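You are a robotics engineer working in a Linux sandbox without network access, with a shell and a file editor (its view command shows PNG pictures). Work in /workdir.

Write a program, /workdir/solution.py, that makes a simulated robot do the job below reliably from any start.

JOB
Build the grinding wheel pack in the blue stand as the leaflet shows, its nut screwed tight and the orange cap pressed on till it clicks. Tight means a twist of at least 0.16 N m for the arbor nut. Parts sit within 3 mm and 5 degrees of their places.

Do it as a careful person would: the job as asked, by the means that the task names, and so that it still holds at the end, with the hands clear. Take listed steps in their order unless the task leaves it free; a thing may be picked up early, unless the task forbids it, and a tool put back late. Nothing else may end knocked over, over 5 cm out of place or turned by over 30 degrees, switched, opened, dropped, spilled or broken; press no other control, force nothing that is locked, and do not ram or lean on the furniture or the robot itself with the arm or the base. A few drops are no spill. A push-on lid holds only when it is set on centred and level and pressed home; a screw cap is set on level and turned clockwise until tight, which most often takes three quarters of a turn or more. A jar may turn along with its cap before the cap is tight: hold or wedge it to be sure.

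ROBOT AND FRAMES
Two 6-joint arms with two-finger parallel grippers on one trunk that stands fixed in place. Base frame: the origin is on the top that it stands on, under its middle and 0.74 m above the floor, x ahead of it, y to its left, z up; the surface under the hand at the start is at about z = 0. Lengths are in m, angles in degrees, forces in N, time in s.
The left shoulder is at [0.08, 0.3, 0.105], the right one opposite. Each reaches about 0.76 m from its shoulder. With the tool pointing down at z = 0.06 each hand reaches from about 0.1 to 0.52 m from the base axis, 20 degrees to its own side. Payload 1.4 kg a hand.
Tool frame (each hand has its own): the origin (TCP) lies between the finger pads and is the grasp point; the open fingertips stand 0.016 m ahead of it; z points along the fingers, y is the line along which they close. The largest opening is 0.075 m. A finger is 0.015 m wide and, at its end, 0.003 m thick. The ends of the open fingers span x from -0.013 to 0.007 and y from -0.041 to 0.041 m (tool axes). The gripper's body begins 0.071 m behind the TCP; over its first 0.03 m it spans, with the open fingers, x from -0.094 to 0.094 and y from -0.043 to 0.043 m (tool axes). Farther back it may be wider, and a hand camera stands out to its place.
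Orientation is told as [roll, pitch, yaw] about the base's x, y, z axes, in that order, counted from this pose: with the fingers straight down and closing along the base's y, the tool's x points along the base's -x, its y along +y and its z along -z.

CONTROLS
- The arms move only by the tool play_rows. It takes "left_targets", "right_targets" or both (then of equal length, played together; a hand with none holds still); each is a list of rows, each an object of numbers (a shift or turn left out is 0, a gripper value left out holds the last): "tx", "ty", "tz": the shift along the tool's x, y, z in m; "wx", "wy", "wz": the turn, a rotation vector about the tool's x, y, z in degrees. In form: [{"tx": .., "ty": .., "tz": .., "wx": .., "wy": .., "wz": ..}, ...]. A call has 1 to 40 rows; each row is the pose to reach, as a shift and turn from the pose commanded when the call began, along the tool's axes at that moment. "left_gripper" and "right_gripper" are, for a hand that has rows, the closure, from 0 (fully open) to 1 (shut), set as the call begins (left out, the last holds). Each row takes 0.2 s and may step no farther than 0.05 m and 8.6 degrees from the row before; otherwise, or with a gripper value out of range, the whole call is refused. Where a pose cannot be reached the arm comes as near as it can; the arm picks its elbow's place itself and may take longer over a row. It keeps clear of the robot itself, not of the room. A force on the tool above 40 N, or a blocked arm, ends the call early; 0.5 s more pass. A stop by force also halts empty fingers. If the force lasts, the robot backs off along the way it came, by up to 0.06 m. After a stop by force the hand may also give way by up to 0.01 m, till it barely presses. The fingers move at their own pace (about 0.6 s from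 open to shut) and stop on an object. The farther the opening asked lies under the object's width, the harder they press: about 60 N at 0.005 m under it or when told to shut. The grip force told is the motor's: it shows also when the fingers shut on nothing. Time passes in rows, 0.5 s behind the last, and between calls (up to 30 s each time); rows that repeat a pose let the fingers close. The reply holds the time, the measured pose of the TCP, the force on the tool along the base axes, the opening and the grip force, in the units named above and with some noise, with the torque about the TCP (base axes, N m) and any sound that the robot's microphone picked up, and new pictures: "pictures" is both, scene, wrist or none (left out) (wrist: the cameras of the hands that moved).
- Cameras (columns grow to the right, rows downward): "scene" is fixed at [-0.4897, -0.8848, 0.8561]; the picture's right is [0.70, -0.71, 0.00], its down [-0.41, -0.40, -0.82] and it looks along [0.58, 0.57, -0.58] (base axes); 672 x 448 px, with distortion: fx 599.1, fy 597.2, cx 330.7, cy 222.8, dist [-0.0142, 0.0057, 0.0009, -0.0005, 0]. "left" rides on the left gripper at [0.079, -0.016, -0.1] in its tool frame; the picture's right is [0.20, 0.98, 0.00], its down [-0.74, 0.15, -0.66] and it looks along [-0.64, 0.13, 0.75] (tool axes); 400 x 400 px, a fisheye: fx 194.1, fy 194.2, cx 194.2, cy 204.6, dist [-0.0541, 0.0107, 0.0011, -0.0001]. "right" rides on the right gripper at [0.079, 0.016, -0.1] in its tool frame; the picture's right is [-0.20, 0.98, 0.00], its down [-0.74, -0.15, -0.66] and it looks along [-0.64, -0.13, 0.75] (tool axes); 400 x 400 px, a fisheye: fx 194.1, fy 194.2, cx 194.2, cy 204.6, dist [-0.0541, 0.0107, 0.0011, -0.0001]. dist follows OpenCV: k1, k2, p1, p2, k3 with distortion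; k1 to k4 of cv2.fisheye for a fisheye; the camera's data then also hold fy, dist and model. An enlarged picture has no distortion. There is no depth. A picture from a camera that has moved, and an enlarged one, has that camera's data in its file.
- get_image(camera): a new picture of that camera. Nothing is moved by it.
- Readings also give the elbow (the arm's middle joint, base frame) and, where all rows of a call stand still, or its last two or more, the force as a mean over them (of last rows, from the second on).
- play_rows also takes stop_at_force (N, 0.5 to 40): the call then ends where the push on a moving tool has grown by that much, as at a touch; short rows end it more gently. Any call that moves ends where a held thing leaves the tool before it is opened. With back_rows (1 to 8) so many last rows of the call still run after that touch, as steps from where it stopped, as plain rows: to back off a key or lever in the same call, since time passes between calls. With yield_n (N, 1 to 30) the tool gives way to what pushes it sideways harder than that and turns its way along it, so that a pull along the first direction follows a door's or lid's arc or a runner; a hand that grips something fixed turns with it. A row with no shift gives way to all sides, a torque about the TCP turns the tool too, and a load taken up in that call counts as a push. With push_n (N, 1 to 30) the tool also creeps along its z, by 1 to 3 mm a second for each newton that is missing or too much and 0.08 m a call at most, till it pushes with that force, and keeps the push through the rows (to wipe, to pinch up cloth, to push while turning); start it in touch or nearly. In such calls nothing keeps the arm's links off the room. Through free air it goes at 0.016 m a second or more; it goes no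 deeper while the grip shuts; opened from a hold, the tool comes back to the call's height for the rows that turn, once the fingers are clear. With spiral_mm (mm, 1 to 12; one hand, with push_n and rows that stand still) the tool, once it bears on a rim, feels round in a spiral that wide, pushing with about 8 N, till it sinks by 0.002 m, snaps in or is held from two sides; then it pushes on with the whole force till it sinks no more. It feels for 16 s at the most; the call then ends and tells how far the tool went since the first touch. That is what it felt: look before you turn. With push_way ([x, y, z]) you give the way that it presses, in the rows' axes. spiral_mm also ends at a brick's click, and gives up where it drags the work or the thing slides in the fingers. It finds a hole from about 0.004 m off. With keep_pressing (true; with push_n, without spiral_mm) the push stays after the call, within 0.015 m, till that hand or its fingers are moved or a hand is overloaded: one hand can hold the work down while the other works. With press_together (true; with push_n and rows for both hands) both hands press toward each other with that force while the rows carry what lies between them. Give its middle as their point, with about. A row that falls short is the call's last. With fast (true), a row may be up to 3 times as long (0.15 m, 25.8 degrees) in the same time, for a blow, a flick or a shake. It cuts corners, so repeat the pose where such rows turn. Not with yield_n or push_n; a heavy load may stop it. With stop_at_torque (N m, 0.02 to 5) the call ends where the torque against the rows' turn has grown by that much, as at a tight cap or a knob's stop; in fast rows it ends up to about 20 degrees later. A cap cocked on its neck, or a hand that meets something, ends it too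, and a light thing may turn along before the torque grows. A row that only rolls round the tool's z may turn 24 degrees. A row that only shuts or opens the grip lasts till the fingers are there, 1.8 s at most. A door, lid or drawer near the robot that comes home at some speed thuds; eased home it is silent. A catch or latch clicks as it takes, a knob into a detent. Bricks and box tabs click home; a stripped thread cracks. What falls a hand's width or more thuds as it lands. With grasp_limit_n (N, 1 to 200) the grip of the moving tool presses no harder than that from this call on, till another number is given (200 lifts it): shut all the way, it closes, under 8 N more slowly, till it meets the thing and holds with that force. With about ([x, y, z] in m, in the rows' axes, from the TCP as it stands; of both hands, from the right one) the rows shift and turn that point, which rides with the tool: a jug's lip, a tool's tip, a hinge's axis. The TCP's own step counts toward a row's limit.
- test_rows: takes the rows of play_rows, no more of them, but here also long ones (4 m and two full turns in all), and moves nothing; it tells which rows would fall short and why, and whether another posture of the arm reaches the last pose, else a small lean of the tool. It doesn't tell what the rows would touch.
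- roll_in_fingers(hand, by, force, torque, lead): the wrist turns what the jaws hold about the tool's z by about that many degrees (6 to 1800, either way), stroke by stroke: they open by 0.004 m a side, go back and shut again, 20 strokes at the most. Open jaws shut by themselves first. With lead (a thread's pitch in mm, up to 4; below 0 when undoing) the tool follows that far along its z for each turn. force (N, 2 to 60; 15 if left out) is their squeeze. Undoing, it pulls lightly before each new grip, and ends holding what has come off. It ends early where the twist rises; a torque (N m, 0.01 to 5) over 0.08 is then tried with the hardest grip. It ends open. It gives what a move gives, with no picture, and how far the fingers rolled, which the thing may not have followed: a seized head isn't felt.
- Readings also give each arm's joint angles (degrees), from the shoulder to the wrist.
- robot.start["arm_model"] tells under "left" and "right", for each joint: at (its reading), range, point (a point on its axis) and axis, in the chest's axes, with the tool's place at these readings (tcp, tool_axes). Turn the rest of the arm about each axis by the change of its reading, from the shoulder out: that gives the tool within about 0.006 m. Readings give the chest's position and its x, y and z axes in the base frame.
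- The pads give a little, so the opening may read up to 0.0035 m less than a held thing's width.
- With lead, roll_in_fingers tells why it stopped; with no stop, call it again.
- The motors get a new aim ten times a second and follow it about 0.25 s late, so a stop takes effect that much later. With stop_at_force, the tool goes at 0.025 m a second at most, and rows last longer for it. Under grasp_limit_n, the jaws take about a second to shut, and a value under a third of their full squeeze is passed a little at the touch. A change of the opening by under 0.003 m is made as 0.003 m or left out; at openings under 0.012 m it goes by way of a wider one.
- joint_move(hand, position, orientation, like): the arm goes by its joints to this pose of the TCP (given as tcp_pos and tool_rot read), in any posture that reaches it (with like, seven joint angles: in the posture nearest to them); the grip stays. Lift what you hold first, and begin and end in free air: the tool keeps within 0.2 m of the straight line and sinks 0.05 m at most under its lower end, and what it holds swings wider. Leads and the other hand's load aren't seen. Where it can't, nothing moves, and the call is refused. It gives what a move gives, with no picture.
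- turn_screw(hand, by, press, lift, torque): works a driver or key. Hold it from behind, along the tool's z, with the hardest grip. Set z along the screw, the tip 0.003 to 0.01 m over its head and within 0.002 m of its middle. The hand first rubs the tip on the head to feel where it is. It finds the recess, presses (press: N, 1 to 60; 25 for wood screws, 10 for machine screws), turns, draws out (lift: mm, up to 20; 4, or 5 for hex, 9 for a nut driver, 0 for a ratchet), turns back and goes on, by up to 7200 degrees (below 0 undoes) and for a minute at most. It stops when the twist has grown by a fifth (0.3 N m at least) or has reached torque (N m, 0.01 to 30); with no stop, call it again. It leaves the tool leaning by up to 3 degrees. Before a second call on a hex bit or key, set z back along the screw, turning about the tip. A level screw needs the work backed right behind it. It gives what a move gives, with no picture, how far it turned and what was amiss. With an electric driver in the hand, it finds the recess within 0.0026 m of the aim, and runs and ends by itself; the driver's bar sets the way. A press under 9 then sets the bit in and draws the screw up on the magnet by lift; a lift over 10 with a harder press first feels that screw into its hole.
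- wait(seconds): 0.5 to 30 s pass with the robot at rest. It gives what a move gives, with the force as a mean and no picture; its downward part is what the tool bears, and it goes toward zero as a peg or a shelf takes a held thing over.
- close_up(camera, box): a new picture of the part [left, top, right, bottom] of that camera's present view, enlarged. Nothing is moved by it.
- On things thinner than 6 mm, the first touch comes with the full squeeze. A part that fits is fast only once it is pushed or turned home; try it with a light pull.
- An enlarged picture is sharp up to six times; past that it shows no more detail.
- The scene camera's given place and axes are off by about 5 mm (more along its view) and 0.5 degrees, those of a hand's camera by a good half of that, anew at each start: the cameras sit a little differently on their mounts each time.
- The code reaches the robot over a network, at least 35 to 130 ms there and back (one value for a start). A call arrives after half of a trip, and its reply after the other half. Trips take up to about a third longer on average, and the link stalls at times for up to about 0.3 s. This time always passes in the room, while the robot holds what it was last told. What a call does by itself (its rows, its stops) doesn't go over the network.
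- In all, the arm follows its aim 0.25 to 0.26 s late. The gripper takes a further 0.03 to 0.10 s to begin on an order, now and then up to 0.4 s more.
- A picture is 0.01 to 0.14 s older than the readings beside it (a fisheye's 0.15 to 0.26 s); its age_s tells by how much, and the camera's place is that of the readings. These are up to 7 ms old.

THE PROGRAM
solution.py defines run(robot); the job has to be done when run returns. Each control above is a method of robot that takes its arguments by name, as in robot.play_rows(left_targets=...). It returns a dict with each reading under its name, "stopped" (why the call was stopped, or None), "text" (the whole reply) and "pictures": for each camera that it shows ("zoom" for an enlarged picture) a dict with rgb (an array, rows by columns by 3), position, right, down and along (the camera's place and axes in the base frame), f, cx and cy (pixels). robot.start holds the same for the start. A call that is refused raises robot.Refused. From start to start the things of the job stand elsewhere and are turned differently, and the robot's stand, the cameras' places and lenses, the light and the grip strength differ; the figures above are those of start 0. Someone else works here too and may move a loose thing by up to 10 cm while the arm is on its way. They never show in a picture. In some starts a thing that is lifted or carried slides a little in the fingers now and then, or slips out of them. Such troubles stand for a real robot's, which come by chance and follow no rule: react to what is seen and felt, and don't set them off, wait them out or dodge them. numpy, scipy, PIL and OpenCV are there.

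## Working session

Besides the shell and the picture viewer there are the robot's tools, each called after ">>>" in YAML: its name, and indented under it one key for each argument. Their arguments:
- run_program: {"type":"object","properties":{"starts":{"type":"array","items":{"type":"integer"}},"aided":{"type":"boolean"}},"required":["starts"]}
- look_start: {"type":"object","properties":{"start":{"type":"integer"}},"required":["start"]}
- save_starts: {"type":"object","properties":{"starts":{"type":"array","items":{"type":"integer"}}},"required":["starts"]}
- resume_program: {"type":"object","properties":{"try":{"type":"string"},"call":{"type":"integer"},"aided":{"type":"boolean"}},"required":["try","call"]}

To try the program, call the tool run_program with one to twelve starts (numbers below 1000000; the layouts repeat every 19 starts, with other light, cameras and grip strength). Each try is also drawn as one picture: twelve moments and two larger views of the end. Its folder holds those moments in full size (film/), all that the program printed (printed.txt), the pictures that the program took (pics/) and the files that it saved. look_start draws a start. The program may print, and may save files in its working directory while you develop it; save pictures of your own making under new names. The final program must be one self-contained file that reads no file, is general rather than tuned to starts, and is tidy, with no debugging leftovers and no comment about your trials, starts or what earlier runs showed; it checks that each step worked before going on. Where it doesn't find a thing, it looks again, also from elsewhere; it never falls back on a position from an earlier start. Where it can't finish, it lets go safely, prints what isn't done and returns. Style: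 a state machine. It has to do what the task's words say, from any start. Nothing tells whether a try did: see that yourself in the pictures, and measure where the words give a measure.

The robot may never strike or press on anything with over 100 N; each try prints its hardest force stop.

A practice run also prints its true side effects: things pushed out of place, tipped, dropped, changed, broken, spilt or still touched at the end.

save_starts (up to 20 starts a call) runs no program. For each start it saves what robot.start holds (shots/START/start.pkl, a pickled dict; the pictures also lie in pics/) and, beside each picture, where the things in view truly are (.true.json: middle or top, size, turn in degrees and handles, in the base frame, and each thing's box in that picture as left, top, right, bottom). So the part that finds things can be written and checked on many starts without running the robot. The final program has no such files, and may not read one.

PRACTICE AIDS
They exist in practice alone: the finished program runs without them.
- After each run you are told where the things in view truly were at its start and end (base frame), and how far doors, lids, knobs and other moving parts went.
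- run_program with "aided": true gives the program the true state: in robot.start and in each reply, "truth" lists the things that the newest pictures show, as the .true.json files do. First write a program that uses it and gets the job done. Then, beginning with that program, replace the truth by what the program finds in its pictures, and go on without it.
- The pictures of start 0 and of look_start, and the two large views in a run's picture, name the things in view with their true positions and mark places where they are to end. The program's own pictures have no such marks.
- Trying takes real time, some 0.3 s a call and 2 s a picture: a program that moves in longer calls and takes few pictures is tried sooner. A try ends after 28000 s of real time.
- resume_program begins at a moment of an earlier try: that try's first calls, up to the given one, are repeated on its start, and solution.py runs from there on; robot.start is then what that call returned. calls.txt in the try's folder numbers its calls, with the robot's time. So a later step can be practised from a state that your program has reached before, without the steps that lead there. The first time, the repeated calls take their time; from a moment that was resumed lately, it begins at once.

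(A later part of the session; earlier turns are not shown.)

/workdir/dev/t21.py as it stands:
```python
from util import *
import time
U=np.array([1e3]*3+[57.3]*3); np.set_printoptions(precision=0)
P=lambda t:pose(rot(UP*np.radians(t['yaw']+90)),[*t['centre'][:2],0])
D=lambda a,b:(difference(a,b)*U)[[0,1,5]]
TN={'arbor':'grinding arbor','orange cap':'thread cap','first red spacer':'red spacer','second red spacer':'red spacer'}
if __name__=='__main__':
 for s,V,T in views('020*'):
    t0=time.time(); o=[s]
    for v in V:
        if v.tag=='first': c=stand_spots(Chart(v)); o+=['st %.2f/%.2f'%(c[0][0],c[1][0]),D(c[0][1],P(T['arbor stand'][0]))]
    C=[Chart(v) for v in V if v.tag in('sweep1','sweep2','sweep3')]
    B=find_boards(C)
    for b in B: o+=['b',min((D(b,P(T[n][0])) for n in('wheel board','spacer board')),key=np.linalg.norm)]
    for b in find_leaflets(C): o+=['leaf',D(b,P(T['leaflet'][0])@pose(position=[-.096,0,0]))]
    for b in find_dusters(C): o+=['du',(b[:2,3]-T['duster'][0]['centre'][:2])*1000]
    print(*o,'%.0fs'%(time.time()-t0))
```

```bash
cd /workdir/dev; cat see.py; cat debug.py
```

```text
# ---------------------------------------------------------------- searching the table

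CELL = 0.004
TABLE = np.stack(np.meshgrid(np.arange(-0.1, 0.8, CELL), np.arange(-0.85, 0.85, CELL), 0.0, indexing='ij'), -1)[:, :, 0]
FISHEYE_FIELD = np.radians(62)
SIGHT = 1.65


def hue_gap(hue, other):
    return np.abs((hue - other + 180) % 360 - 180)


def round_probes(inner, outer, height):
    rim = level(np.arange(10) * np.pi / 5)
    return np.stack([rim * inner, rim * outer], 1) + UP * height


def square_probes(half_x, half_y, spare):
    """Pairs of points just inside and just outside a level rectangle."""
    shares = np.linspace(-0.85, 0.85, 6)
    pairs = [[(side * (half_x + out), share * half_y, 0) for out in (-spare, spare)] for side in (-1, 1) for share in shares]
    pairs += [[(share * half_x, side * (half_y + out), 0) for out in (-spare, spare)] for side in (-1, 1) for share in shares]
    return np.array(pairs)


class Chart:
    """A hand camera's whole picture, laid out over the table."""

    def __init__(self, view):
        self.view, self.layers = view, {}
        self.hue, self.saturation, self.value = cv2.split(cv2.cvtColor(view.tone, cv2.COLOR_RGB2HSV))
        grid = np.stack(np.meshgrid(np.arange(2, view.size[0], 4), np.arange(2, view.size[1], 4)), -1)
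        rays = view.rays(grid.reshape(-1, 2))
        hidden = rays[:, 2] < np.cos(FISHEYE_FIELD)
        for cover, where in view.covers:
            hidden |= nearest_solid(cover, where, rays) >= 0
        self.hidden = cv2.resize(hidden.reshape(grid.shape[:2]).astype(np.float32), tuple(view.size)) > 0

    def coloured(self, hue):
        return self.saturation * np.exp(-(hue_gap(self.hue, hue) / 18) ** 2) * np.minimum(self.value / 30, 1)

    def dark(self):
        return -np.log(self.value + 10) - self.saturation / 2

    def pale(self):
        return np.log(self.value * (1 - self.saturation) + 10)

    def paper(self):
        return cv2.morphologyEx(self.pale(), cv2.MORPH_CLOSE, np.ones((9, 9)))

    def layer(self, likeness, height):
        """The likeness as it shows at this height over every place on the table; nan where that is hidden."""
        height = round(height, 2)
        if height not in self.layers:
            self.layers[height] = self.view.pixels(apply(inverse(self.view.frame), TABLE + UP * height)).astype(np.float32)
        likeness = np.where(self.hidden, np.nan, likeness).astype(np.float32)
        return cv2.remap(likeness, self.layers[height], None, cv2.INTER_LINEAR, borderValue=np.nan)

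    def scores(self, likeness, probes):
        """For every place on the table: how much the likeness falls from the inner probes to the outer ones."""
        def probe(point):
            return np.roll(self.layer(likeness, point[2]), -np.round(point[:2] / CELL).astype(int), (0, 1))

        falls = np.nan_to_num([probe(inner) - probe(outer) for inner, outer in probes])
        return (falls / (np.abs(falls) + 0.2)).mean(0)

    def spots_like(self, part):
        likeness = self.dark() if part.hue is None else self.coloured(part.hue)
        scores = self.scores(likeness, round_probes(0.8 * part.radius, part.radius + 0.012, 0.02))
        scores[np.linalg.norm(TABLE - self.view.frame[:3, 3], axis=2) > SIGHT * self.view.frame[2, 3]] = -1
        return [(score, raised(spot, 0.004)) for score, spot in peaks([scores], [0.0], 0.03, 2) if score > (0.6 if part is NUT else 0.35)]

    def arbor_spots(self, boards):
        spots = [pose(position=peg) for board in boards for peg in apply(board, PEGS)]
        seen = [inverse(self.view.frame) @ spot for spot in spots]
        scored = [(slide_over(self.view, ARBOR.solids, placed, 0.01)[0], spot) for spot, placed in zip(spots, seen)
                  if np.linalg.norm(placed[:3, 3]) < min(1.4 * placed[2, 3], SIGHT * self.view.frame[2, 3])]
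        return sorted(scored, key=lambda pair: -pair[0])[:1]


def peaks(scores, yaws, apart, count):
    """The best (score, pose) pairs that lie apart, from one score table for each yaw."""
    best, turn, found = np.max(scores, 0), np.argmax(scores, 0), []
    for _ in range(count):
        cell = np.unravel_index(best.argmax(), best.shape)
        found.append((float(best[cell]), pose(rot(UP * yaws[turn[cell]]), TABLE[cell])))
        best[np.linalg.norm(TABLE - TABLE[cell], axis=2) < apart] = -1
    return found


def outlines(charts, likeness, probes, yaws, apart, count):
    """Where the charts together show an outline best."""
    yaws = np.radians(yaws)
    scores = [sum(chart.scores(likeness(chart), probes @ rot(UP * yaw).T) for chart in charts) for yaw in yaws]
    return [placed for _, placed in peaks(scores, yaws, apart, count)]


def stand_spots(chart):
    probes = square_probes(0.07, 0.07, 0.014) + UP * 0.01
    return outlines([chart], lambda chart: chart.coloured(STAND_HUE), probes, range(-40, 50, 10), 0.2, 2)


def joint_fit(charts, solids, guess):
    """A thing's pose on the table, from the chart that tells most about it, and how well it matches in all of them."""
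    fits = [locate(chart.view, solids, guess, spread([0.008, 0.008, 0.001], [0.003, 0.003, 0.1]), (4, 3, 2, 1)) for chart in charts]
    weights = np.array([np.linalg.det(fit.information[:2, :2]) ** 0.5 for fit in fits])
    matches = np.array([fit.match for fit in fits])
    return on_table(fits[np.argmax(weights * matches ** 6)].placed), np.average(matches, weights=weights)


def find_boards(charts):
    probes = square_probes(0.0875, 0.13, 0.016) + UP * BOARD_TOP
    fits = [joint_fit(charts, BOARD, guess) for guess in outlines(charts, Chart.pale, probes, range(-90, 90, 15), 0.2, 2)]
    return [placed for placed, match in fits if match > 0.4]


def find_leaflets(charts):
    probes = (square_probes(0.148, 0.21, 0.02) + [0.148, 0, 0]) @ rot([0, -np.arctan(2), 0]).T
    fits = [joint_fit(charts, LEAFLET, guess) for guess in outlines(charts, Chart.paper, probes, range(-24, 25, 6), 0.05, 3)]
    placed, match = max(fits, key=lambda fit: fit[1])
    return [placed] if match > 0.4 else []


def find_duster(charts):
    """Blocks over the broad patches that all charts show in the duster's colour."""
    seen = np.fmin.reduce([chart.layer(chart.coloured(DUSTER_HUE), 0.02) for chart in charts])
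    patch = cv2.morphologyEx((seen > 0.25).astype(np.uint8), cv2.MORPH_OPEN, np.ones((11, 11)))
    strips = [TABLE[row:row + 6][patch[row:row + 6] > 0] for row in range(0, len(TABLE), 6)]
    return [cuboid(np.eye(4), cells.min(0), cells.max(0) + UP * 0.06) for cells in strips if len(cells)]


def colour_share(view, part, placed):
    """How much of what should be the part's coloured surface has its colour."""
    grid = np.stack(np.meshgrid(*(np.linspace(0, side - 1, 50) for side in view.size)), -1)
    rays = view.rays(grid.reshape(-1, 2))
    far = depths(part.solids, inverse(view.frame) @ placed, rays)
    shows = far[0] < np.min([*far[1:], *(depths(*cover, rays).min(0) for cover in view.covers)], 0)
    hue, saturation, value = cv2.cvtColor(view.sample(grid), cv2.COLOR_RGB2HSV).reshape(-1, 3)[shows].T
    if part.hue is not None:
        suits = np.exp(-(hue_gap(hue, part.hue) / 18) ** 2) * (saturation > 0.42)
    else:
        suits = (saturation * value < 16) & (value < 90) if part is NUT else saturation < 0.35
    return float(suits.sum() / (len(suits) + 1))


def alike(part, other):
    return part is other or None not in (part.hue, other.hue) and hue_gap(part.hue, other.hue) < 20


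def identify(view, parts, spot, least):
    """The one of these parts that the picture shows near the spot, with its pose; None if it shows none."""
    fits = [locate(view, part.solids, spot, spread([0.012, 0.012, 0.006], 0.01 if part is ARBOR else 0.3)) for part in parts]
    scores = [fit.match * colour_share(view, part, fit.placed) * (abs(fit.placed[2, 3] - 0.01) < 0.025) for part, fit in zip(parts, fits)]
    best = int(np.argmax(scores))
    return (parts[best], unspun(fits[best].placed)) if scores[best] > least else None


# ===== DEBUG LAYER =====
import pickle, time, traceback, functools as _ft
np.set_printoptions(precision=1, suppress=True, linewidth=200)
_U=np.array([1e3]*3+[57.3]*3); _LOG=open('log.txt','w'); _IMS=[]; _FITS=[]; _G={'n':0,'truth':{},'t':0}
def _p(*a): print('[%d %.0fs]'%(_G['n'],_G['t']),*a,file=_LOG,flush=True)
class _Robot:
    def __init__(s,r): s.r=r; s.start=r.start; s.Refused=r.Refused; s._see(r.start)
    def _see(s,o):
        if o.get('truth'):
            names={t['name'] for t in o['truth']}
            for n in names:
                new=[t for t in o['truth'] if t['name']==n]
                _G['truth'][n]=new+[t for t in _G['truth'].get(n,[]) if all(t['centre']!=u['centre'] for u in new)][:(2 if n=='red spacer' else 1)-len(new)]
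    def __getattr__(s,name):
        def call(**k):
            o=getattr(s.r,name)(**k); _G['n']+=1; _G['t']=o.get('time_s',_G['t']); s._see(o)
            extra=[l for l in o['text'].split('\n') if l and not l.startswith(('left_','right_','chest','time_s','truth')) and 'joints allow' not in l and 'icture' not in l and 'every row is' not in l]
            if extra and name not in ('close_up','get_image'): _p('   TEXT',name,extra)
            if name=='wait': _p('   WAIT')
            if 'leant' in o['text']: print(_G['n'],extra[0][:60])
            return o
        return call
def _draw(view,solids,placed,label):
    img=(255*(view.rgb/255)**.7).astype('uint8')
    try:
        _,at,n,_,o=contour(view,solids,placed,7)
        for a,oo in zip(at,o): cv2.circle(img,tuple(int(v*16) for v in a),12,(255,0,255) if oo else (0,255,255),-1,cv2.LINE_AA,4)
    except Exception: pass
    img=cv2.resize(img,(400,400)); cv2.putText(img,label,(4,18),0,.55,(0,0,0),3); cv2.putText(img,label,(4,18),0,.55,(255,255,0),1)
    return img
_TN={'arbor':'grinding arbor','orange cap':'thread cap','first red spacer':'red spacer','second red spacer':'red spacer'}
_locate=locate
def locate(view,solids,guess,doubt,*a,**k):
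    f=_locate(view,solids,guess,doubt,*a,**k)
    part=[p for p in PACK if p.solids is solids]; name=part[0].name if part else 'stand' if solids[0] is STAND[0] else 'other'
    s=''
    if part and _G['truth'].get(_TN.get(name,name)):
        c=apply(f.placed,UP*part[0].height/2); t=min(_G['truth'][_TN.get(name,name)],key=lambda t:np.linalg.norm(t['centre']-c))
        s='| vs truth %s tilt %s'%((c-t['centre'])*1000,t['tilt'])
    _p('  fit#%d'%len(_IMS),name,'m %.2f'%f.match,'at',f.placed[:3,3]*1000,'tilt %.1f'%np.degrees(np.arccos(np.clip(f.placed[2,2],-1,1))),'moved',difference(f.placed,guess)*_U,s)
    _IMS.append(cv2.imencode('.jpg',_draw(view,solids,inverse(view.frame)@f.placed,'%d %s %.2f'%(len(_IMS),name,f.match))[...,::-1],[1,88])[1])
    _FITS.append(dict(name=name,n=getattr(view,'_n',0),frame=view.frame,guess=guess,doubt=doubt,fit=tuple(f),a=a))
    return f
_vi=View.__init__
def _vinit(s,p): _vi(s,p); s._n=_G['n']
View.__init__=_vinit
_follow=Arm.follow
def _fol(s,path,gap=None,**k):
    _follow(s,path,gap,**k); r=s.reply
    _p('    move',s.side[0],len(path),'miss',difference(s.tool,fk(s.side,path[-1]))*_U,'lead',np.degrees(s.lead),'F',np.array(r.get(s.side+'_mean force',r[s.side+'_ft_force'])),'T',r[s.side+'_wrist_torque'],'z %.1f'%(s.tool[2,3]*1000))
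Arm.follow=_fol
_grip=Arm.grip
def _gr(s,*a,**k): _grip(s,*a,**k); _p('    grip',a,'gap %.1f'%(s.gap*1000),s.reply[s.side+'_gripper_force'])
Arm.grip=_gr
import io, zlib, base64
_STATES={}
_CLS={c.__name__:c for c in list(globals().values()) if isinstance(c,type) and c.__module__==Job.__module__}
class _Pk(pickle.Pickler):
    def persistent_id(s,o):
        if isinstance(o,Part): return ('part',PACK.index(o))
        if isinstance(o,_Robot): return ('robot',0)
        if isinstance(o,type) and _CLS.get(o.__name__) is o: return ('cls',o.__name__)
        if isinstance(o,np.ndarray) and o.size>50000: return ('none',0)
def _dump(job):
    b=io.BytesIO(); _Pk(b).dump(job); return base64.b64encode(zlib.compress(b.getvalue())).decode()
def _undump(txt,robot):
    u=pickle.Unpickler(io.BytesIO(zlib.decompress(base64.b64decode(txt))))
    class U(pickle.Unpickler):
        def persistent_load(s,p): return {'part':lambda:PACK[p[1]],'robot':lambda:robot,'cls':lambda:_CLS[p[1]],'none':lambda:None}[p[0]]()
    return U(io.BytesIO(zlib.decompress(base64.b64decode(txt)))).load()
def _wrap(name):
    f=getattr(Job,name)
    def g(s,*a,**k):
        _STATES[_G['n']]=(name,_dump(s))
        _G['job']=s; _p('==',name,s.part.name if len(s.mounted)<len(PACK) else '')
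        try: return f(s,*a,**k)
        except Setback as e: _p('!! SETBACK',e); print('setback',_G['n'],name,s.part.name if len(s.mounted)<len(PACK) else '',':',str(e)[-75:][:50] if 'stopped' in str(e) else e); raise
    setattr(Job,name,g)
for _s in State:
    if hasattr(Job,_s.name.lower()): _wrap(_s.name.lower())
_pg=Bench.grasps
def _plan(s,*a,**k):
    for g in _pg(s,*a,**k):
        _p('  grasp',g.arm.side,'turn %.0f lean %.0f lift %s'%(np.degrees(g.heading-g.arm.bearing(a[1][:3,3])),np.degrees(g.lean),g.lift),g.roll); yield g
Bench.grasps=_plan
_run=run
def run(robot):
    t=time.process_time()
    try: _run(_Robot(robot))
    except Setback: pass
    except Exception: print(traceback.format_exc()[-700:])
    finally:
        pickle.dump(_STATES,open('states.pkl','wb')); pickle.dump((_IMS,_FITS),open('fits.pkl','wb')); print('calls',_G['n'],'cpu %.0f'%(time.process_time()-t))
_note=Bench.note
def _nt(s,part,placed): _p('  note',part.name,placed[:3,3]*1000); return _note(s,part,placed)
Bench.note=_nt
def _tr(*names):
    T=_G['truth']; return ' | '.join('%s %s y%s t%s'%(n[-5:],T[n][0]['centre'],T[n][0]['yaw'],T[n][0]['tilt']) for n in names if n in T)
_twist=Bench.twist
def _tw(s,b,push=0.,**k):
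    a=s.turn; t=_twist(s,b,push,**k); T=_G['truth']
    if a>b: _p('  twist push %s Tz %.2f z %.1f'%(push,t,s.load_height*1000),_tr('arbor nut','grinding arbor'),'rel %s'%((T['arbor nut'][0]['yaw']-T['grinding arbor'][0]['yaw'])%360) if 'arbor nut' in T else '')
    return t
Bench.twist=_tw
_cs=colour_share
def colour_share(v,part,pl):
    c=_cs(v,part,pl); _p('    colour',part.name,'%.2f'%c); return c
```

```bash
cd /workdir/dev; sed -n 1,330p job.py
```

```text
# ---------------------------------------------------------------- what is known of the bench, and moving about on it

HOVER, SEAT_PLAY = 0.012, 0.003
HIGH_VIEW, NEAR_VIEW, FAR_VIEW = (0.24, 0.22, 0.35), (0.19, 0.15, 0.0), (0.38, 0.2, 0.45)
# Where to aim beside the axis (ahead of the hand, to its left), by how often the part has caught.
AIMS = np.array([(-0.5, 0), (-1, 0), (-3, 0), (2.5, 0), (-0.5, 0), (-1, 2.5), (-1, -2.5), (-5.5, 0), (4.5, 0)]) / 1000
THREAD_START, THREAD_PITCH, STROKE, TIGHT = 0.168, 0.0015, np.radians(55), 0.16


def grip_width(part):
    return 2 * (SHAFT_RADIUS if part is ARBOR else part.radius)


def open_gap(part):
    return min(FULL_GAP, grip_width(part) + (0.03 if part is ARBOR else 0.014))


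class Grasp(collections.namedtuple('Grasp', 'arm part heading lean lift roll')):
    """A way to take a part, told in the part's frame."""

    def tool(self, placed, above=0.0):
        rolled = placed @ pose(rot(self.roll * level(self.heading)), UP * self.part.height / 2)
        return rolled @ grasp_pose(self.part, self.heading, self.lean, self.lift + above - self.part.height / 2)

    def approach(self, placed):
        return self.tool(placed, self.part.height - self.part.pinch + 0.025)

    def is_like(self, other, angle):
        return self.arm is other.arm and abs(self.heading - other.heading) < 2 * angle and abs(self.lean - other.lean) < angle


def centred(part, hold):
    """The part's pose in the hand once the fingers have drawn it square to their middle."""
    pinch = pose(position=UP * max(part.pinch, part.height / 2))
    held, flat = hold @ pinch, np.array([1, 0, 1])
    return pose(swing(held[:3, 2], unit(held[:3, 2] * flat)) @ held[:3, :3], held[:3, 3] * flat) @ inverse(pinch)


def tilt(placed):
    return float(np.arccos(np.clip(placed[2, 2], -1, 1)))


def apart(first, second):
    return float(np.hypot(*(first[:2, 3] - second[:2, 3])))


def station(arm, heading, out, height, lean, turn=0.0):
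    return pose(tool_axes(heading + turn, lean), BASES[arm.side] + level(heading) * out + UP * height)


class Bench:
    def __init__(self, robot):
        self.robot = robot
        self.arms = [Arm(robot, side) for side in BASES]
        self.arms[1].other, self.arms[0].other = self.arms
        self.stand = self.axis = None
        self.height, self.turn, self.catches = 0.0, 0.0, 0
        self.boards, self.leaflets, self.duster, self.holder = [], [], [], []
        self.lying, self.last_seen, self.mounted, self.tried = {}, {}, [], []

    @property
    def left(self):
        return PACK[len(self.mounted):]

    @property
    def part(self):
        return self.left[0]

    def blocks(self, without=None):
        blocks = SURROUNDINGS + self.duster + self.holder
        blocks += [block for board in self.boards for block in board_blocks(board)]
        blocks += [block for leaflet in self.leaflets for block in leaflet_blocks(leaflet)]
        blocks += [block for part, placed in self.lying.items() if part is not without for block in part_blocks(part, placed)]
        return blocks + (stand_blocks(self.stand, self.mounted) if self.stand is not None else [])

    def space(self, arm, gap=None, without=None, alone=False):
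        blocks, hand = self.blocks(without), hand_balls(arm.side, arm.gap if gap is None else gap)
        if not alone:
            other = arm.other
            blocks.append(cuboid(other.tool, [-0.1, -0.05, -0.22], [0.1, 0.05, 0.016]))
            blocks.append(cuboid(chain(other.side, other.q)[2], [-0.03, -0.06, 0.32], [0.31, 0.06, 0.47]))
            if arm.part:
                hand = np.concatenate([hand, load_balls(arm.part, arm.hold)])
        return Space(arm.side, blocks, hand)

    def travel(self, tool, gap=None):
        arm = self.arm
        arm.follow(self.space(arm, gap).route(arm.q, reach(arm.side, tool)), gap)

    def park(self):
        arm, space = self.arm, self.space(self.arm)
        poses = [station(arm, np.sign(BASES[arm.side][1]) * heading, 0.23, 0.25, 0.5) for heading in (0.9, 0.6, 0.3, 0.0)]
        self.travel(max(poses, key=lambda tool: min(space.room_at(tool), 0.02)), FULL_GAP)

    def use(self, arm):
        if arm is not self.arm:
            self.park()
        self.arm = arm
        return arm

    def tour(self, stations):
        """Bring a hand to each of these (arm, pose) pairs that is free."""
        for arm, tool in stations:
            if self.space(arm, FULL_GAP, alone=True).room_at(tool) > 0.005:
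                with contextlib.suppress(NoWay):
                    self.use(arm)
                    self.travel(tool, FULL_GAP)
                    yield arm

    def outlooks(self, *views, shift=0.0):
        return [(arm, station(arm, (heading + shift) * (-1) ** k, *view))
                for k, view in enumerate(views) for arm in self.arms for heading in np.linspace(-1.25, 1.25, 5)]

    def pack_solids(self):
        return STAND + [solid for part in self.mounted for solid in part.lifted(part.seat)]

    def chart(self):
        view = self.arm.picture()
        view.covers += [(LEAFLET, inverse(view.frame) @ leaflet) for leaflet in self.leaflets]
        if self.mounted:
            view.covers.append((PACK_COVER, inverse(view.frame) @ self.stand))
        return Chart(view)

    def look_at(self, part, guess, doubt, covers=()):
        view = self.arm.zoom(apply(guess, part.outline(0.006 + 2 * np.sqrt(doubt[0, 0]) + part.height * np.sqrt(doubt[3, 3]))))
        view.covers += [(solids, inverse(view.frame) @ placed) for solids, placed in covers]
        fit = locate(view, part.solids, guess, doubt)
        if fit.match < 0.37 or colour_share(view, part, fit.placed) < 0.5:
            raise Lost(f'the {part.name} is not where it was expected')
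        return unspun(fit.placed)

    def look_at_load(self, turn=0.08):
        """See how the held part sits in the fingers, where it may have slid."""
        arm = self.arm
        guess = arm.tool @ centred(arm.part, arm.hold)
        try:
            placed = self.look_at(arm.part, guess, spread(0.003, turn))
        except Lost:
            placed = self.look_at(arm.part, guess, spread(0.007, 0.3))
        arm.hold = inverse(arm.tool) @ placed

    def look_at_stand(self):
        arm = self.arm
        view = arm.zoom(apply(self.stand, STAND_CORNERS))
        view.covers.append((self.part.solids, inverse(view.frame) @ (arm.load if arm.part else raised(self.stand, self.part.seat))))
        fit = locate(view, self.pack_solids(), self.stand, spread(0.005, [0.005, 0.005, 0.03]), (12, 6, 3, 1.5, 1))
        if fit.match < 0.4:
            self.find_stand()
            raise Setback('the stand is not where it was')
        self.axis, self.stand = fit.placed, on_table(fit.placed)

    def find_stand(self):
        for spot in stand_spots(Chart(self.arm.picture())):
            fit = locate(self.arm.zoom(apply(spot, STAND_CORNERS)), self.pack_solids(), spot, spread(0.02, [0.02, 0.02, 0.1]), COARSE_TO_FINE)
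            if fit.match > 0.45:
                self.stand = on_table(fit.placed)
                return

    def look_on_arbor(self, part):
        """Where the part is: on its seat, or else stuck somewhere above it."""
        guesses = [(part.seat, spread([0.002, 0.002, 0.005], 0.03))]
        heights = [part.seat + 0.008] if part is ARBOR else np.arange(part.seat + 0.008, ARBOR_TIP + 0.008, 0.015)
        for height, doubt in guesses + [(height, spread([0.003, 0.003, 0.008], 0.3)) for height in heights]:
            with contextlib.suppress(Lost):
                placed = self.look_at(part, self.axis @ pose(position=UP * height), doubt, [(self.pack_solids(), self.axis)])
                if placed[2, 3] - self.axis[2, 3] > part.seat - SEAT_PLAY:
                    return placed
        raise Lost(f'the {part.name} is not on the stand')

    def is_taken(self, spot):
        return any(apart(spot, placed) < part.radius + 0.01 for part, placed in self.lying.items())

    def scan(self):
        """Look for the missing parts from where the hand is."""
        chart, missing = self.chart(), [part for part in self.left if part not in self.lying]
        spots = [(*spot, part) for part in missing if part is not ARBOR for spot in chart.spots_like(part)]
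        if ARBOR in missing:
            spots += [(*spot, ARBOR) for spot in chart.arbor_spots(self.boards)]
        looked = []
        for _, spot, part in sorted(spots, key=lambda spot: -spot[0]):
            off_duster = min((gap_to(block, spot[:3, 3]) for block in self.duster), default=1.0)
            if part in self.lying or not off_duster or self.is_taken(spot) or any(apart(spot, other) < 0.02 and alike(part, kind) for other, kind in looked):
                continue
            looked.append((spot, part))
            view = self.arm.zoom(apply(spot, part.outline(0.03)))
            found = identify(view, [other for other in self.left if alike(part, other)], spot, 0.45 if off_duster > 0.05 else 0.55)
            if found and not self.is_taken(found[1]):
                twins = [other for other in self.left if other.sections == found[0].sections]
                self.note(min(twins, key=lambda twin: twin in self.lying), found[1])

    def note(self, part, placed):
        self.lying[part] = self.last_seen[part] = placed
        if part is ARBOR and tilt(placed) < 0.1:
            self.holder = [holder_block(board, placed) for board in self.boards if apart(board, placed) < 0.11] or self.holder
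        return placed

    def entry(self, part):
        return raised(self.stand, (SOCKET_TOP if part is ARBOR else ARBOR_TIP) + HOVER)

    def can_mount(self, space, part, hold, spare):
        """Whether a hand that holds the part like this can bring it over the stand."""
        lean = np.degrees(np.arctan2(-hold[0, 2], -hold[2, 2]))
        above = raised(self.entry(part), 0.006 + spare)
        return (abs(lean - 26) < 21 - 1000 * spare and (lean < 35 - 1000 * spare or part not in (NUT, CAP))
                and all(space.room_at(carrying(space.side, hold, above, turn)) > 0 for turn in ((-0.6, 0.6) if part is NUT else (0.0,))))

    def leans(self, arm, part):
        space = self.space(arm, grip_width(part), alone=True)
        return [lean for lean in range(10, 43, 2) if self.can_mount(space, part, inverse(grasp_pose(part, 0.0, np.radians(lean))), 0.004)]

    def grasps(self, part, placed, arms):
        """The ways to take the part that touch nothing else, the best first."""
        options, spaces = [], {}
        holds = [(lift, roll) for lift in np.arange(0, 0.009, 0.002) for roll in (0.0, 0.12, -0.12, 0.24, -0.24)
                 if part.pinch + lift + part.radius * abs(roll) < part.height - (0.002 if roll else 0.0035) and not (roll and part is ARBOR)]
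        for arm in arms:
            space, mounting = self.space(arm, open_gap(part), part, alone=True), self.leans(arm, part)
            spaces[arm] = space, Space(arm.side, [block for block in self.blocks(part) if top(block) > 0.09], space.hand)
            for turn in range(-120, 121, 10):
                heading = arm.bearing(placed[:3, 3]) + np.radians(turn)
                base = 0.25 * abs(turn) + 40 * np.linalg.norm(placed[:3, 3] - BASES[arm.side])
                base += 50 * sum(other.arm is arm and abs(other.heading - heading) < 0.4 for other in self.tried)
                for lean, (lift, roll) in itertools.product({*range(-54, 43, 6), *mounting[:1]}, holds):
                    cost = base + abs(lean - part.lean) + 5000 * lift + 60 * (lean not in mounting) + 250 * abs(roll)
                    options.append((cost, len(options), False, Grasp(arm, part, heading, np.radians(lean), lift, roll)))
        heapq.heapify(options)
        while options:
            cost, number, is_free, grasp = heapq.heappop(options)
            if is_free:
                yield grasp
                continue
            (space, among_tall), tool = spaces[grasp.arm], grasp.tool(placed)
            room = space.room_at(tool)
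            if room > -0.006 and space.room_at(grasp.approach(placed)) > 0.003:
                aside = min(space.room_at(pose(position=0.004 * placed[:3, :3] @ way) @ tool) for way in level(np.arange(4) * np.pi / 2))
                off_tall = min(among_tall.room_at(grasp.tool(placed, above)) for above in (0.0, 0.01, 0.02, 0.03))
                cost += min(80, 15000 * max(0.0, 0.0005 - aside)) + 30000 * max(0.0, -0.001 - room)
                if off_tall > 0.002:
                    heapq.heappush(options, (cost + np.interp(off_tall, [0.002, 0.01, 0.025], [160, 30, 0]), number, True, grasp))

    def come_to(self, part, placed, arms):
        """Bring a hand over the part for the best grasp that it can get to."""
        barred = []
        for grasp in itertools.islice(self.grasps(part, self.resting(part, placed), arms), 400):
            if any(grasp.is_like(other, 0.15) for other in barred):
                continue
            barred.append(grasp)
            arm = self.use(grasp.arm)
            if abs(arm.gap - open_gap(part)) > 0.004:
                arm.grip(open_gap(part))
            with contextlib.suppress(NoWay):
                path = self.space(arm).route(arm.q, reach(arm.side, grasp.approach(placed)))
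                if arm.can_follow(path + straight(arm.side, grasp.approach(placed), grasp.tool(placed), 0.02)):
                    self.tried.append(grasp)
                    arm.follow(path)
                    return self.tried.pop()
        raise NoWay(f'no hand can get at the {part.name}')

    def resting(self, part, placed):
        """The part's pose, lifted out of the table or the board if it was seen to lie too low."""
        on_board = any(np.all(np.abs(apply(inverse(board), placed[:3, 3])[:2]) < [0.08, 0.122]) for board in self.boards)
        lowest = placed[2, 3] - part.radius * np.hypot(*placed[:2, 2])
        return raised(placed, max(0.0, BOARD_TOP * on_board - lowest))

    def plan_rest(self, part):
        """A free place where the holding arm can lay the part down and an arm can take it up for mounting."""
        giver, giving = self.arm, self.space(self.arm, open_gap(part))
        spots = [pose(position=(x, self.stand[1, 3] + y, 0)) for x in np.arange(0.1, 0.46, 0.02) for y in np.arange(-0.46, 0.47, 0.02)]
        spots += [pose(position=apply(board, [0, y, BOARD_TOP])) for board in self.boards for y in (-0.0425, 0.0425)]
        rim = np.column_stack([level(np.arange(12) * np.pi / 6) * (part.radius + 0.02) + UP * 0.003, np.full(12, 0.002)])
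        spots = [spot for spot in spots if giving.distances(move_balls(spot, np.concatenate([rim, rim * [0.4, 0.4, 1, 1]]))).min() > 0]
        options = []
        for taker in self.arms:
            taking = self.space(taker, open_gap(part), alone=True)
            for lean, spot in itertools.product(self.leans(taker, part)[::3], spots):
                span = np.linalg.norm(spot[:3, 3] - BASES[taker.side])
                cost = abs(lean - part.lean) + 200 * abs(span - 0.32) + 30 * np.linalg.norm(spot[:3, 3] - giver.load[:3, 3])
                options.append((cost, taking, spot, spot @ grasp_pose(part, taker.bearing(spot[:3, 3]), np.radians(lean))))
        for _, taking, spot, tool in sorted(options, key=lambda option: option[0]):
            if taking.room_at(raised(tool, 0.01)) > 0.006:
                for turn in np.radians([0, 30, -30, 60, -60]):
                    if all(giving.room_at(giver.carrying(raised(spot, above), turn)) > 0.008 for above in (0.015, 0.025)):
                        return spot, turn
        raise Setback(f'there is no place to lay the {part.name} down')

    def on_axis(self, height, turn=0.0):
        return self.arm.carrying(self.axis @ pose(position=UP * height), turn)

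    @property
    def load_height(self):
        return (inverse(self.axis) @ self.arm.load)[2, 3]

    def hover(self, height, turn=0.0):
        """Bring the held part onto the axis at this height, and see that it is there."""
        arm = self.arm
        aim = rot(UP * (arm.bearing(self.stand[:3, 3]) + turn))[:, :2] @ AIMS[self.catches]
        arm.hold = inverse(arm.tool) @ pose(position=-aim) @ arm.load
        for _ in range(4):
            arm.settle(self.on_axis(height, turn), 0.001, 0.003)
            self.look_at_stand()
            if apart(arm.load, self.axis @ pose(position=UP * height)) < 0.0014:
                break

    def lower(self, height, at_least, turn=0.0):
        """Move the held part down the axis, a little at a time so that it never presses hard where it catches."""
        for stage in [*np.arange(self.load_height - 0.018, height + 0.004, -0.018), height]:
            self.arm.glide(self.on_axis(stage, turn), 0.003, free=False)
            if self.load_height > stage + 0.009:
                break
        if self.load_height > at_least:
            raise Setback(f'the {self.part.name} caught on its way down')

    def twist(self, end, push=0.0, step=0.1):
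        """Turn the hand about the arbor at the nut's height, pushing down; gives the torque felt about the arbor at the end."""
        arm, turns = self.arm, np.linspace(self.turn, end, int(abs(end - self.turn) / step) + 2)[1:]
        arm.follow([reach(arm.side, self.on_axis(self.height + 0.001, turn)) for turn in turns], push=-UP * push, free=False)
        self.turn = end
        force, torque = arm.reply[arm.side + '_ft_force'], arm.reply[arm.side + '_wrist_torque']
        return float((torque + np.cross(arm.tool[:3, 3] - arm.load[:3, 3], force))[2])

    def stroke(self):
        """The turns at which a clockwise stroke of the hand begins and ends."""
        space = self.space(self.arm, alone=True)
        turns = [turn for turn in np.linspace(-STROKE, STROKE, 23) if space.room_at(self.on_axis(ARBOR_TIP + HOVER, turn)) > 0]
        return max([0.3, *turns]), min([-0.3, *turns])

    def regrip_nut(self, turn):
```

```bash
cd /workdir/dev; sed -n 331,620p job.py; cat x7.py t56.py t54.py util.py
```

```text
        arm = self.arm
        arm.grip(open_gap(NUT))
        self.twist(turn, step=0.12)
        arm.settle(self.on_axis(self.height + 0.001, turn), 0.0015, 0.0015)
        self.take(NUT)

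    def take(self, part):
        self.arm.grip(0.0)
        if not self.holds(part):
            raise Setback(f'the fingers missed the {part.name}')

    def holds(self, part):
        return -0.005 < self.arm.gap - grip_width(part) < 0.002

    def let_go(self):
        arm = self.arm
        part, arm.part = arm.part, None
        if part is ARBOR:
            arm.grip(0.0, 8)
            arm.grip(grip_width(part) + 0.003, 8)
        arm.grip(open_gap(part))

    def is_over_stand(self, placed):
        return self.stand is not None and apart(placed, self.stand) < 0.04

    def back_off(self):
        """Lift the hand clear of the arbor, or of the table, as far as it reaches straight up."""
        arm = self.arm
        clear = self.entry(self.part)[2, 3] - arm.load[2, 3] if arm.part else ARBOR_TIP + 0.04 - arm.tool[2, 3]
        lift = clear if self.is_over_stand(arm.tool) else min(0.03, 0.2 - arm.tool[2, 3])
        if lift > 0.005:
            with contextlib.suppress(NoWay):
                arm.glide(raised(arm.tool, lift), 0.012, free=False)


# ---------------------------------------------------------------- the job, as a state machine

State = enum.Enum('State', 'RISE CALIBRATE MAP SEARCH PICK PASS_ON ALIGN INSERT SLIDE THREAD SCREW TIGHTEN PRESS CHECK RECOVER FINISH')
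PATIENCE = 24


class Job(Bench):
    """Each state is a method that does its step, checks it and names the next state."""

    def __init__(self, robot):
        super().__init__(robot)
        self.failed, self.trouble = None, 'too many attempts'
        self.vain_searches, self.is_fast = 0, False

    def rise(self):
        for arm in self.arms:
            arm.glide(pose(tool_axes(0, 0.35), [*arm.tool[:2, 3], 0.23]), 0.02, free=False)
            arm.anchor()
        return State.CALIBRATE

    def calibrate(self):
        calibration = Calibration(self.arms)
        for arm in self.arms:
            inward = -np.sign(BASES[arm.side][1])
            for _ in self.tour((arm, station(arm, inward * heading, *HIGH_VIEW)) for heading in (0.65, 0.2, 1.1, -0.3)):
                if any(calibration.see_stand(arm, spot) for spot in stand_spots(self.chart())):
                    break
        if calibration.stand is None:
            raise Setback('the blue stand was not found')
        for arm in self.arms:
            bearing, span = arm.bearing(calibration.stand[:3, 3]), np.linalg.norm(calibration.stand[:3, 3] - BASES[arm.side])
            poses = ((0.25, 0.22, 0.21, 0.4, -0.75), (-0.2, 0.25, 0.21, 0.35, 0.7), (0, 0.2, 0.2, 0.22),
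                     (0, span - 0.06, 0.22, 0.75), (0, span - 0.01, 0.2, 0.7 if span > 0.48 else 0.5))
            fingers_seen = 0
            for _ in self.tour((arm, station(arm, bearing + aside, *rest)) for aside, *rest in poses):
                fingers_seen += fingers_seen < 2 and calibration.see_fingers(arm)
                calibration.see_stand(arm, calibration.stand)
        self.stand = calibration.stand
        return State.MAP

    def map(self):
        charts = [Chart(arm.picture()) for arm in self.tour(self.outlooks(HIGH_VIEW))]
        self.boards, self.leaflets, self.duster = find_boards(charts), find_leaflets(charts), find_duster(charts)
        return State.SEARCH

    def search(self):
        part = self.part
        stations = self.outlooks(HIGH_VIEW, NEAR_VIEW, FAR_VIEW, shift=0.2 * np.sin(2 * self.vain_searches))
        if part in self.last_seen:
            stations.sort(key=lambda pair: apart(pair[1], self.last_seen[part]))
        wanted = [part] if part in self.last_seen else self.left
        for _ in self.tour(pair for pair in stations if pair[1][2, 3] > 0.19 or ARBOR in self.last_seen):
            self.scan()
            if all(other in self.lying for other in wanted):
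                break
        if part in self.lying:
            return State.PICK
        self.vain_searches += 1
        self.trouble = f'the {part.name} was not found'
        return State.MAP if self.vain_searches < 4 else State.FINISH

    def pick(self):
        part = self.part
        if part not in self.lying:
            return State.SEARCH
        placed = self.resting(part, self.lying[part])
        upright = part is ARBOR and tilt(placed) < 0.06
        arm = self.come_to(part, placed, self.arms).arm
        placed = self.note(part, self.look_at(part, placed, spread([0.008, 0.008, 0.005], 0.01 if upright else 0.3)))
        grasp = self.come_to(part, placed, [arm])
        self.tried.append(grasp)
        arm.settle(grasp.tool(placed, 0.004), 0.008, 0.008)
        placed = self.note(part, self.look_at(part, placed, spread(0.003, 0.01 if upright else 0.05)))
        arm.settle(grasp.tool(placed), 0.0015, 0.001, free=False)
        self.take(part)
        arm.part, arm.hold, self.catches = part, inverse(arm.tool) @ self.lying.pop(part), 0
        if part in (NUT, CAP) and self.is_over_stand(placed) and abs(placed[2, 3] - part.seat - 0.004) < 0.008:
            self.look_at_stand()
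            self.height, self.turn = self.load_height, grasp.heading - arm.bearing(placed[:3, 3])
            return State.SCREW if part is NUT else State.PRESS
        lifted = grasp.tool(placed, 0.045 if part is ARBOR else 0.028)
        arm.glide(lifted, free=False)
        arm.settle(lifted, 0.012, 0.008, free=False)
        if self.is_over_stand(placed):
            self.back_off()
        with contextlib.suppress(Lost):
            self.look_at_load(0.3 if grasp.roll else 0.08)
        return State.ALIGN

    def pass_on(self):
        """Lay the held part down where it can be taken up in a better way."""
        arm, part = self.arm, self.arm.part
        spot, turn = self.plan_rest(part)
        self.travel(arm.carrying(raised(spot, 0.025), turn))
        with contextlib.suppress(Lost):
            self.look_at_load()
        arm.glide(arm.carrying(raised(spot, -0.002), turn), 0.004, free=False)
        self.let_go()
        self.note(part, spot)
        self.tried = []
        self.back_off()
        return State.PICK

    def align(self):
        arm, part = self.arm, self.part
        if self.catches >= len(AIMS) or not self.can_mount(self.space(arm, alone=True), part, arm.hold, 0.0):
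            return State.PASS_ON
        self.travel(arm.carrying(raised(self.entry(part), 0.006)))
        arm.glide(arm.carrying(self.entry(part)))
        before = arm.load
        try:
            self.look_at_load()
        except Lost:
            return State.PASS_ON if self.holds(part) else State.RECOVER
        if np.linalg.norm(difference(unspun(arm.load), unspun(before)) / ([0.005] * 3 + [0.1] * 3)) > 1:
            return State.ALIGN
        self.look_at_stand()
        return {ARBOR: State.INSERT, NUT: State.THREAD, CAP: State.PRESS}.get(part, State.SLIDE)

    def insert(self):
        self.hover(SOCKET_TOP + 0.005)
        self.lower(ARBOR.seat + 0.001, ARBOR.seat + 0.01)
        self.let_go()
        return State.CHECK

    def slide(self):
        hold, seat = self.arm.hold, self.part.seat
        palm_on_tip = ARBOR_TIP - (0.071 + hold[2, 3]) / -hold[2, 2]
        self.hover(ARBOR_TIP + 0.004)
        self.lower(max(seat + 0.001, palm_on_tip + 0.012), max(seat + 0.012, SHAFT_TOP - 0.003))
        self.let_go()
        return State.CHECK

    def thread(self):
        self.height, self.turn = ARBOR_TIP + HOVER, 0.0
        self.twist(self.stroke()[0])
        self.look_at_load()
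        self.look_at_stand()
        self.hover(ARBOR_TIP + 0.004, self.turn)
        self.lower(THREAD_START, THREAD_START + 0.006, self.turn)
        self.height = THREAD_START
        return State.SCREW

    def screw(self):
        """Run the nut down, stroke by stroke, until two strokes in a row go harder than the free ones."""
        first, last = self.stroke()
        turns_to_go = (self.height - NUT.seat) / THREAD_PITCH
        felt = []
        while len(felt) * (first - last) < 2 * np.pi * (1.2 * turns_to_go + 1.5):
            if self.turn < first:
                self.regrip_nut(first)
            self.height = max(NUT.seat, self.height - THREAD_PITCH * (first - last) / (2 * np.pi))
            felt.append(self.twist(last, push=10))
            self.twist(last)
            if len(felt) > 2 and min(felt[-2:]) > np.percentile(felt, 25) + 0.06:
                break
        return State.TIGHTEN

    def tighten(self):
        """Turn the nut while pushing the arbor into its socket, whose friction holds it until the nut is tight."""
        self.arm.grip(open_gap(NUT))
        self.twist(0.3)
        idle, felt = self.twist(-0.3), []
        for push in (27, 31):
            self.regrip_nut(0.3)
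            self.twist(0.3, push / 2)
            felt.append(self.twist(-0.3, push) - idle)
            self.twist(-0.3)
        self.is_fast = max(felt) > 0.8 * TIGHT
        self.let_go()
        return State.CHECK

    def press(self):
        arm = self.arm
        if self.load_height > ARBOR_TIP + 0.002:
            self.hover(ARBOR_TIP + 0.004)
        for push in (0, 6, 12, 18, 24, 30):
            arm.glide(self.on_axis(self.load_height if push else CAP.seat), 0.002, push=-UP * push, free=False)
            self.is_fast = any(sound in arm.reply['text'] for sound in ('snap', 'click'))
            if self.is_fast:
                break
        arm.glide(self.on_axis(self.load_height), free=False)
        if not self.is_fast:
            raise Setback('the cap did not click')
        self.let_go()
        return State.CHECK

    def check(self):
        """Draw the empty hand back and see whether the part sits where it belongs."""
        part = self.part
        self.back_off()
        self.look_at_stand()
        self.last_seen[part] = self.stand
        placed = self.note(part, self.look_on_arbor(part))
        seen = inverse(self.axis) @ placed
        if seen[2, 3] > part.seat + SEAT_PLAY or tilt(seen) > 0.08:
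            raise Setback(f'the {part.name} does not sit right')
        if part in (NUT, CAP) and not self.is_fast:
            raise Setback(f'the {part.name} is not fast')
        del self.lying[part]
        self.mounted.append(part)
        self.tried, self.is_fast = [], False
        return State.PICK if self.left else State.FINISH

    def recover(self):
        """Get the hand clear after a setback, and find the step to go on with."""
        arm, part = self.arm, self.part
        if self.stand is None:
            return State.CALIBRATE
        at_stand = arm.part is not None and self.is_over_stand(arm.load)
        self.catches += self.failed in (State.INSERT, State.SLIDE, State.THREAD, State.PRESS)
        if arm.part and (not self.holds(part) or at_stand and self.failed in (State.SCREW, State.TIGHTEN)):
            self.last_seen[part] = arm.load
            if not at_stand and arm.load[2, 3] < 0.05:
                self.note(part, self.resting(part, on_table(arm.load)))
            arm.part = None
        if not arm.part and arm.gap < open_gap(part) - 0.004:
            arm.grip(open_gap(part))
        self.back_off()
        if arm.part or at_stand:
            return State.ALIGN if arm.part else State.CHECK
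        if isinstance(self.trouble, (Lost, NoWay)):
            self.lying.pop(part, None)
        return State.MAP if isinstance(self.trouble, NoWay) else State.PICK

    def finish(self):
        for step in (self.back_off, self.pass_on) if self.arm.part else ():
            with contextlib.suppress(Setback):
                step()
        with contextlib.suppress(Setback):
            self.park()
        if self.left:
            print(f'Not done ({self.trouble}):', ', '.join(part.name for part in self.left))
        else:
            print('The wheel pack is built.')

    def work(self, state):
        visits = collections.Counter()
        while state is not State.FINISH and visits[state, self.part] < PATIENCE:
            visits[state, self.part] += 1
            try:
                state = getattr(self, state.name.lower())()
            except Setback as setback:
                self.failed, self.trouble, state = state, setback, State.RECOVER
        self.finish()


def run(robot):
    Job(robot).work(State.RISE)

def _align(s):
    arm=s.arm; g=np.random.default_rng(int(s.robot.start['pictures']['left']['rgb'].sum()))
    path=s.space(arm).route(arm.q,reach(arm.side,arm.carrying(raised(s.entry(s.part),.006))))
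    k=int(g.integers(0,6)); print('drop after',k,'of',len(path))
    if k: arm.follow(path[:k])
    print('at',arm.load[:3,3]*1000); arm.part=None
    arm.follow(path[k:k+2],gap=.03); arm.grip(.075); arm.glide(raised(arm.tool,max(.01,.22-arm.tool[2,3])),.02)
    V=[]
    for a in s.tour([p for p in s.outlooks(HIGH_VIEW,FAR_VIEW) if p[0] is arm]):
        v=a.picture(); V.append(dict(d={k:x for k,x in v.__dict__.items() if k not in('rgb','tone','covers')},png=cv2.imencode('.png',v.rgb)[1],gap=a.gap,mount=a.mount,side=a.side,tag='chart'))
    pickle.dump((V,_G['truth']),open('views.pkl','wb')); print(_G['truth']['grinding arbor'])
    return State.FINISH
Job.align=_align
from util import *
import time
from t54 import shiny
from t21 import P
np.set_printoptions(precision=2)
Chart.shiny=lambda s:shiny(s,15)
def rod_probes(start,end): return np.array([[point, point + [0, side, 0]] for point in np.linspace(start, end, 8) for side in (-0.03, 0.03)])
for s,V,T in views(sys.argv[1]):
    t=T['grinding arbor'][0]; c=np.array(t['centre']); o=[]; t0=time.time()
    V=[v for v in V if v.model=='fisheye']
    for v in V: v.covers.append((LEAFLET,inverse(v.frame)@P(T['leaflet'][0])@pose(position=[-.096,0,0])))
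    C=[Chart(v) for v in V]
    for name,pr,yaws in (('U',rod_probes(UP*.02,UP*.16),range(0,180,45)),('L',rod_probes([-.07,0,.02],[.07,0,.02]),range(0,180,12))):
        yaws=np.radians(yaws); sc=[sum(ch.scores(ch.shiny(),pr@rot(UP*y).T) for ch in C) for y in yaws]
        for v,p in peaks(sc,yaws,.08,3):
            e=np.hypot(*(p[:2,3]-c[:2]))*1000; o.append('%s%.2f%s'%(name,v,'(%.0f)'%e if e<45 else p[:2,3]))
    print(s,len(V),'t',t['tilt'],' '.join(o),'%.0fs'%(time.time()-t0))
from util import *
import time
def shiny(self,k=9):
    tone=np.log(self.value+30); kernel=cv2.getStructuringElement(cv2.MORPH_ELLIPSE,(k,k))
    streaks=cv2.morphologyEx(tone,cv2.MORPH_CLOSE,kernel)-cv2.morphologyEx(tone,cv2.MORPH_OPEN,kernel)
    return cv2.GaussianBlur(streaks*(self.saturation<0.3),(0,0),2)
def spots(self,k):
    axes=[UP,*level(np.arange(18)*np.pi/18)]; L=shiny(self,k); S=[]
    for a in axes:
        R=swing(UP,a); mid=UP*(0.022+0.064*a[2])
        h=np.arctan2(a[1],a[0])
        probes=[(mid+a*t,mid+a*t+0.03*s) for t in np.linspace(-.07,.07,8) for s in level(h+np.pi/2*np.array([1,3] if a[2]==0 else [0,1,2,3]))]
        S.append(self.scores(L,probes))
    S=np.array(S); S[:,np.linalg.norm(TABLE - self.view.frame[:3, 3], axis=2) > SIGHT * self.view.frame[2, 3]]=-1
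    return peaks(S[:1],[0.],.05,1)[0],peaks(S[1:],np.arange(18)*np.pi/18,.05,1)[0]
if __name__=='__main__':
  for s,V,T in views(sys.argv[1]):
    t=T['grinding arbor'][0]; c=np.array(t['centre']); o=[]; t0=time.time()
    for v in V:
        if v.model!='fisheye': continue
        ch=Chart(v); r=spots(ch,int(sys.argv[2])); e=[np.hypot(*(x[1][:2,3]-c[:2]))*1000 for x in r]
        if max(r[0][0],r[1][0])>.2: o.append('U%.0f%s/L%.0f%s'%(r[0][0]*100,'(%.0f)'%e[0] if e[0]<45 else '',r[1][0]*100,'(%.0f)'%e[1] if e[1]<45 else ''))
    print(s,'t',t['tilt'],' '.join(o),'%.0fs'%(time.time()-t0))
import sys, pickle, json, glob, os
_d=os.path.dirname(os.path.abspath(__file__))
for f in ('kin.py','cam.py','shapes.py','things.py','arm.py','room.py','see.py','kinx.py'): exec(compile(open(_d+'/'+f).read(),f,'exec'))
np.set_printoptions(precision=2, suppress=True, linewidth=200)
from PIL import Image
def load(f):
    p=json.load(open(f.replace('.png','.json'))); p['rgb']=np.asarray(Image.open(f).convert('RGB')); return View(p)
def draw(view,bodies,placed,k=2,gamma=.7,img=None,normals=False):
    if img is None: img=cv2.resize((255*(view.rgb/255)**gamma).astype('uint8'),None,fx=k,fy=k,interpolation=cv2.INTER_CUBIC)
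    _,at,n,_,o=contour(view,bodies,placed)
    for a,nn,oo in zip(at,n,o):
        p=((a+.5)*k-.5)
        cv2.circle(img,tuple(int(v*16) for v in p),12,(255,0,255) if oo else (0,255,255),-1,cv2.LINE_AA,4)
        if normals and oo: cv2.line(img,tuple(int(v) for v in p),tuple(int(v) for v in p+8*nn),(255,255,0))
    return img
def sheet(ims,cols,out='/tmp/a.png'):
    h=max(i.shape[0] for i in ims); w=max(i.shape[1] for i in ims); rows=(len(ims)+cols-1)//cols
    W=np.zeros((h*rows,w*cols,3),'uint8')
    for i,im in enumerate(ims): W[i//cols*h:i//cols*h+im.shape[0],i%cols*w:i%cols*w+im.shape[1]]=im
    Image.fromarray(W).save(out)
def views(pat):
    for d in sorted(glob.glob(_d+'/../runs/'+pat)):
        V,T=pickle.load(open(d+'/views.pkl','rb')); out=[]
        for e in V:
            v=View.__new__(View); v.__dict__.update(e['d']); v.rgb=cv2.imdecode(e['png'],1); v.tone=cv2.GaussianBlur(v.rgb.astype(np.float32),(0,0),.9)
            v.covers=[(fingers(e['gap'],1.0)+PALM,inverse(e['mount']))] if e['side']!='scene' else []; v.tag=e['tag']; v.side=e['side']; out.append(v)
        yield d.split('start')[-1],out,T
```

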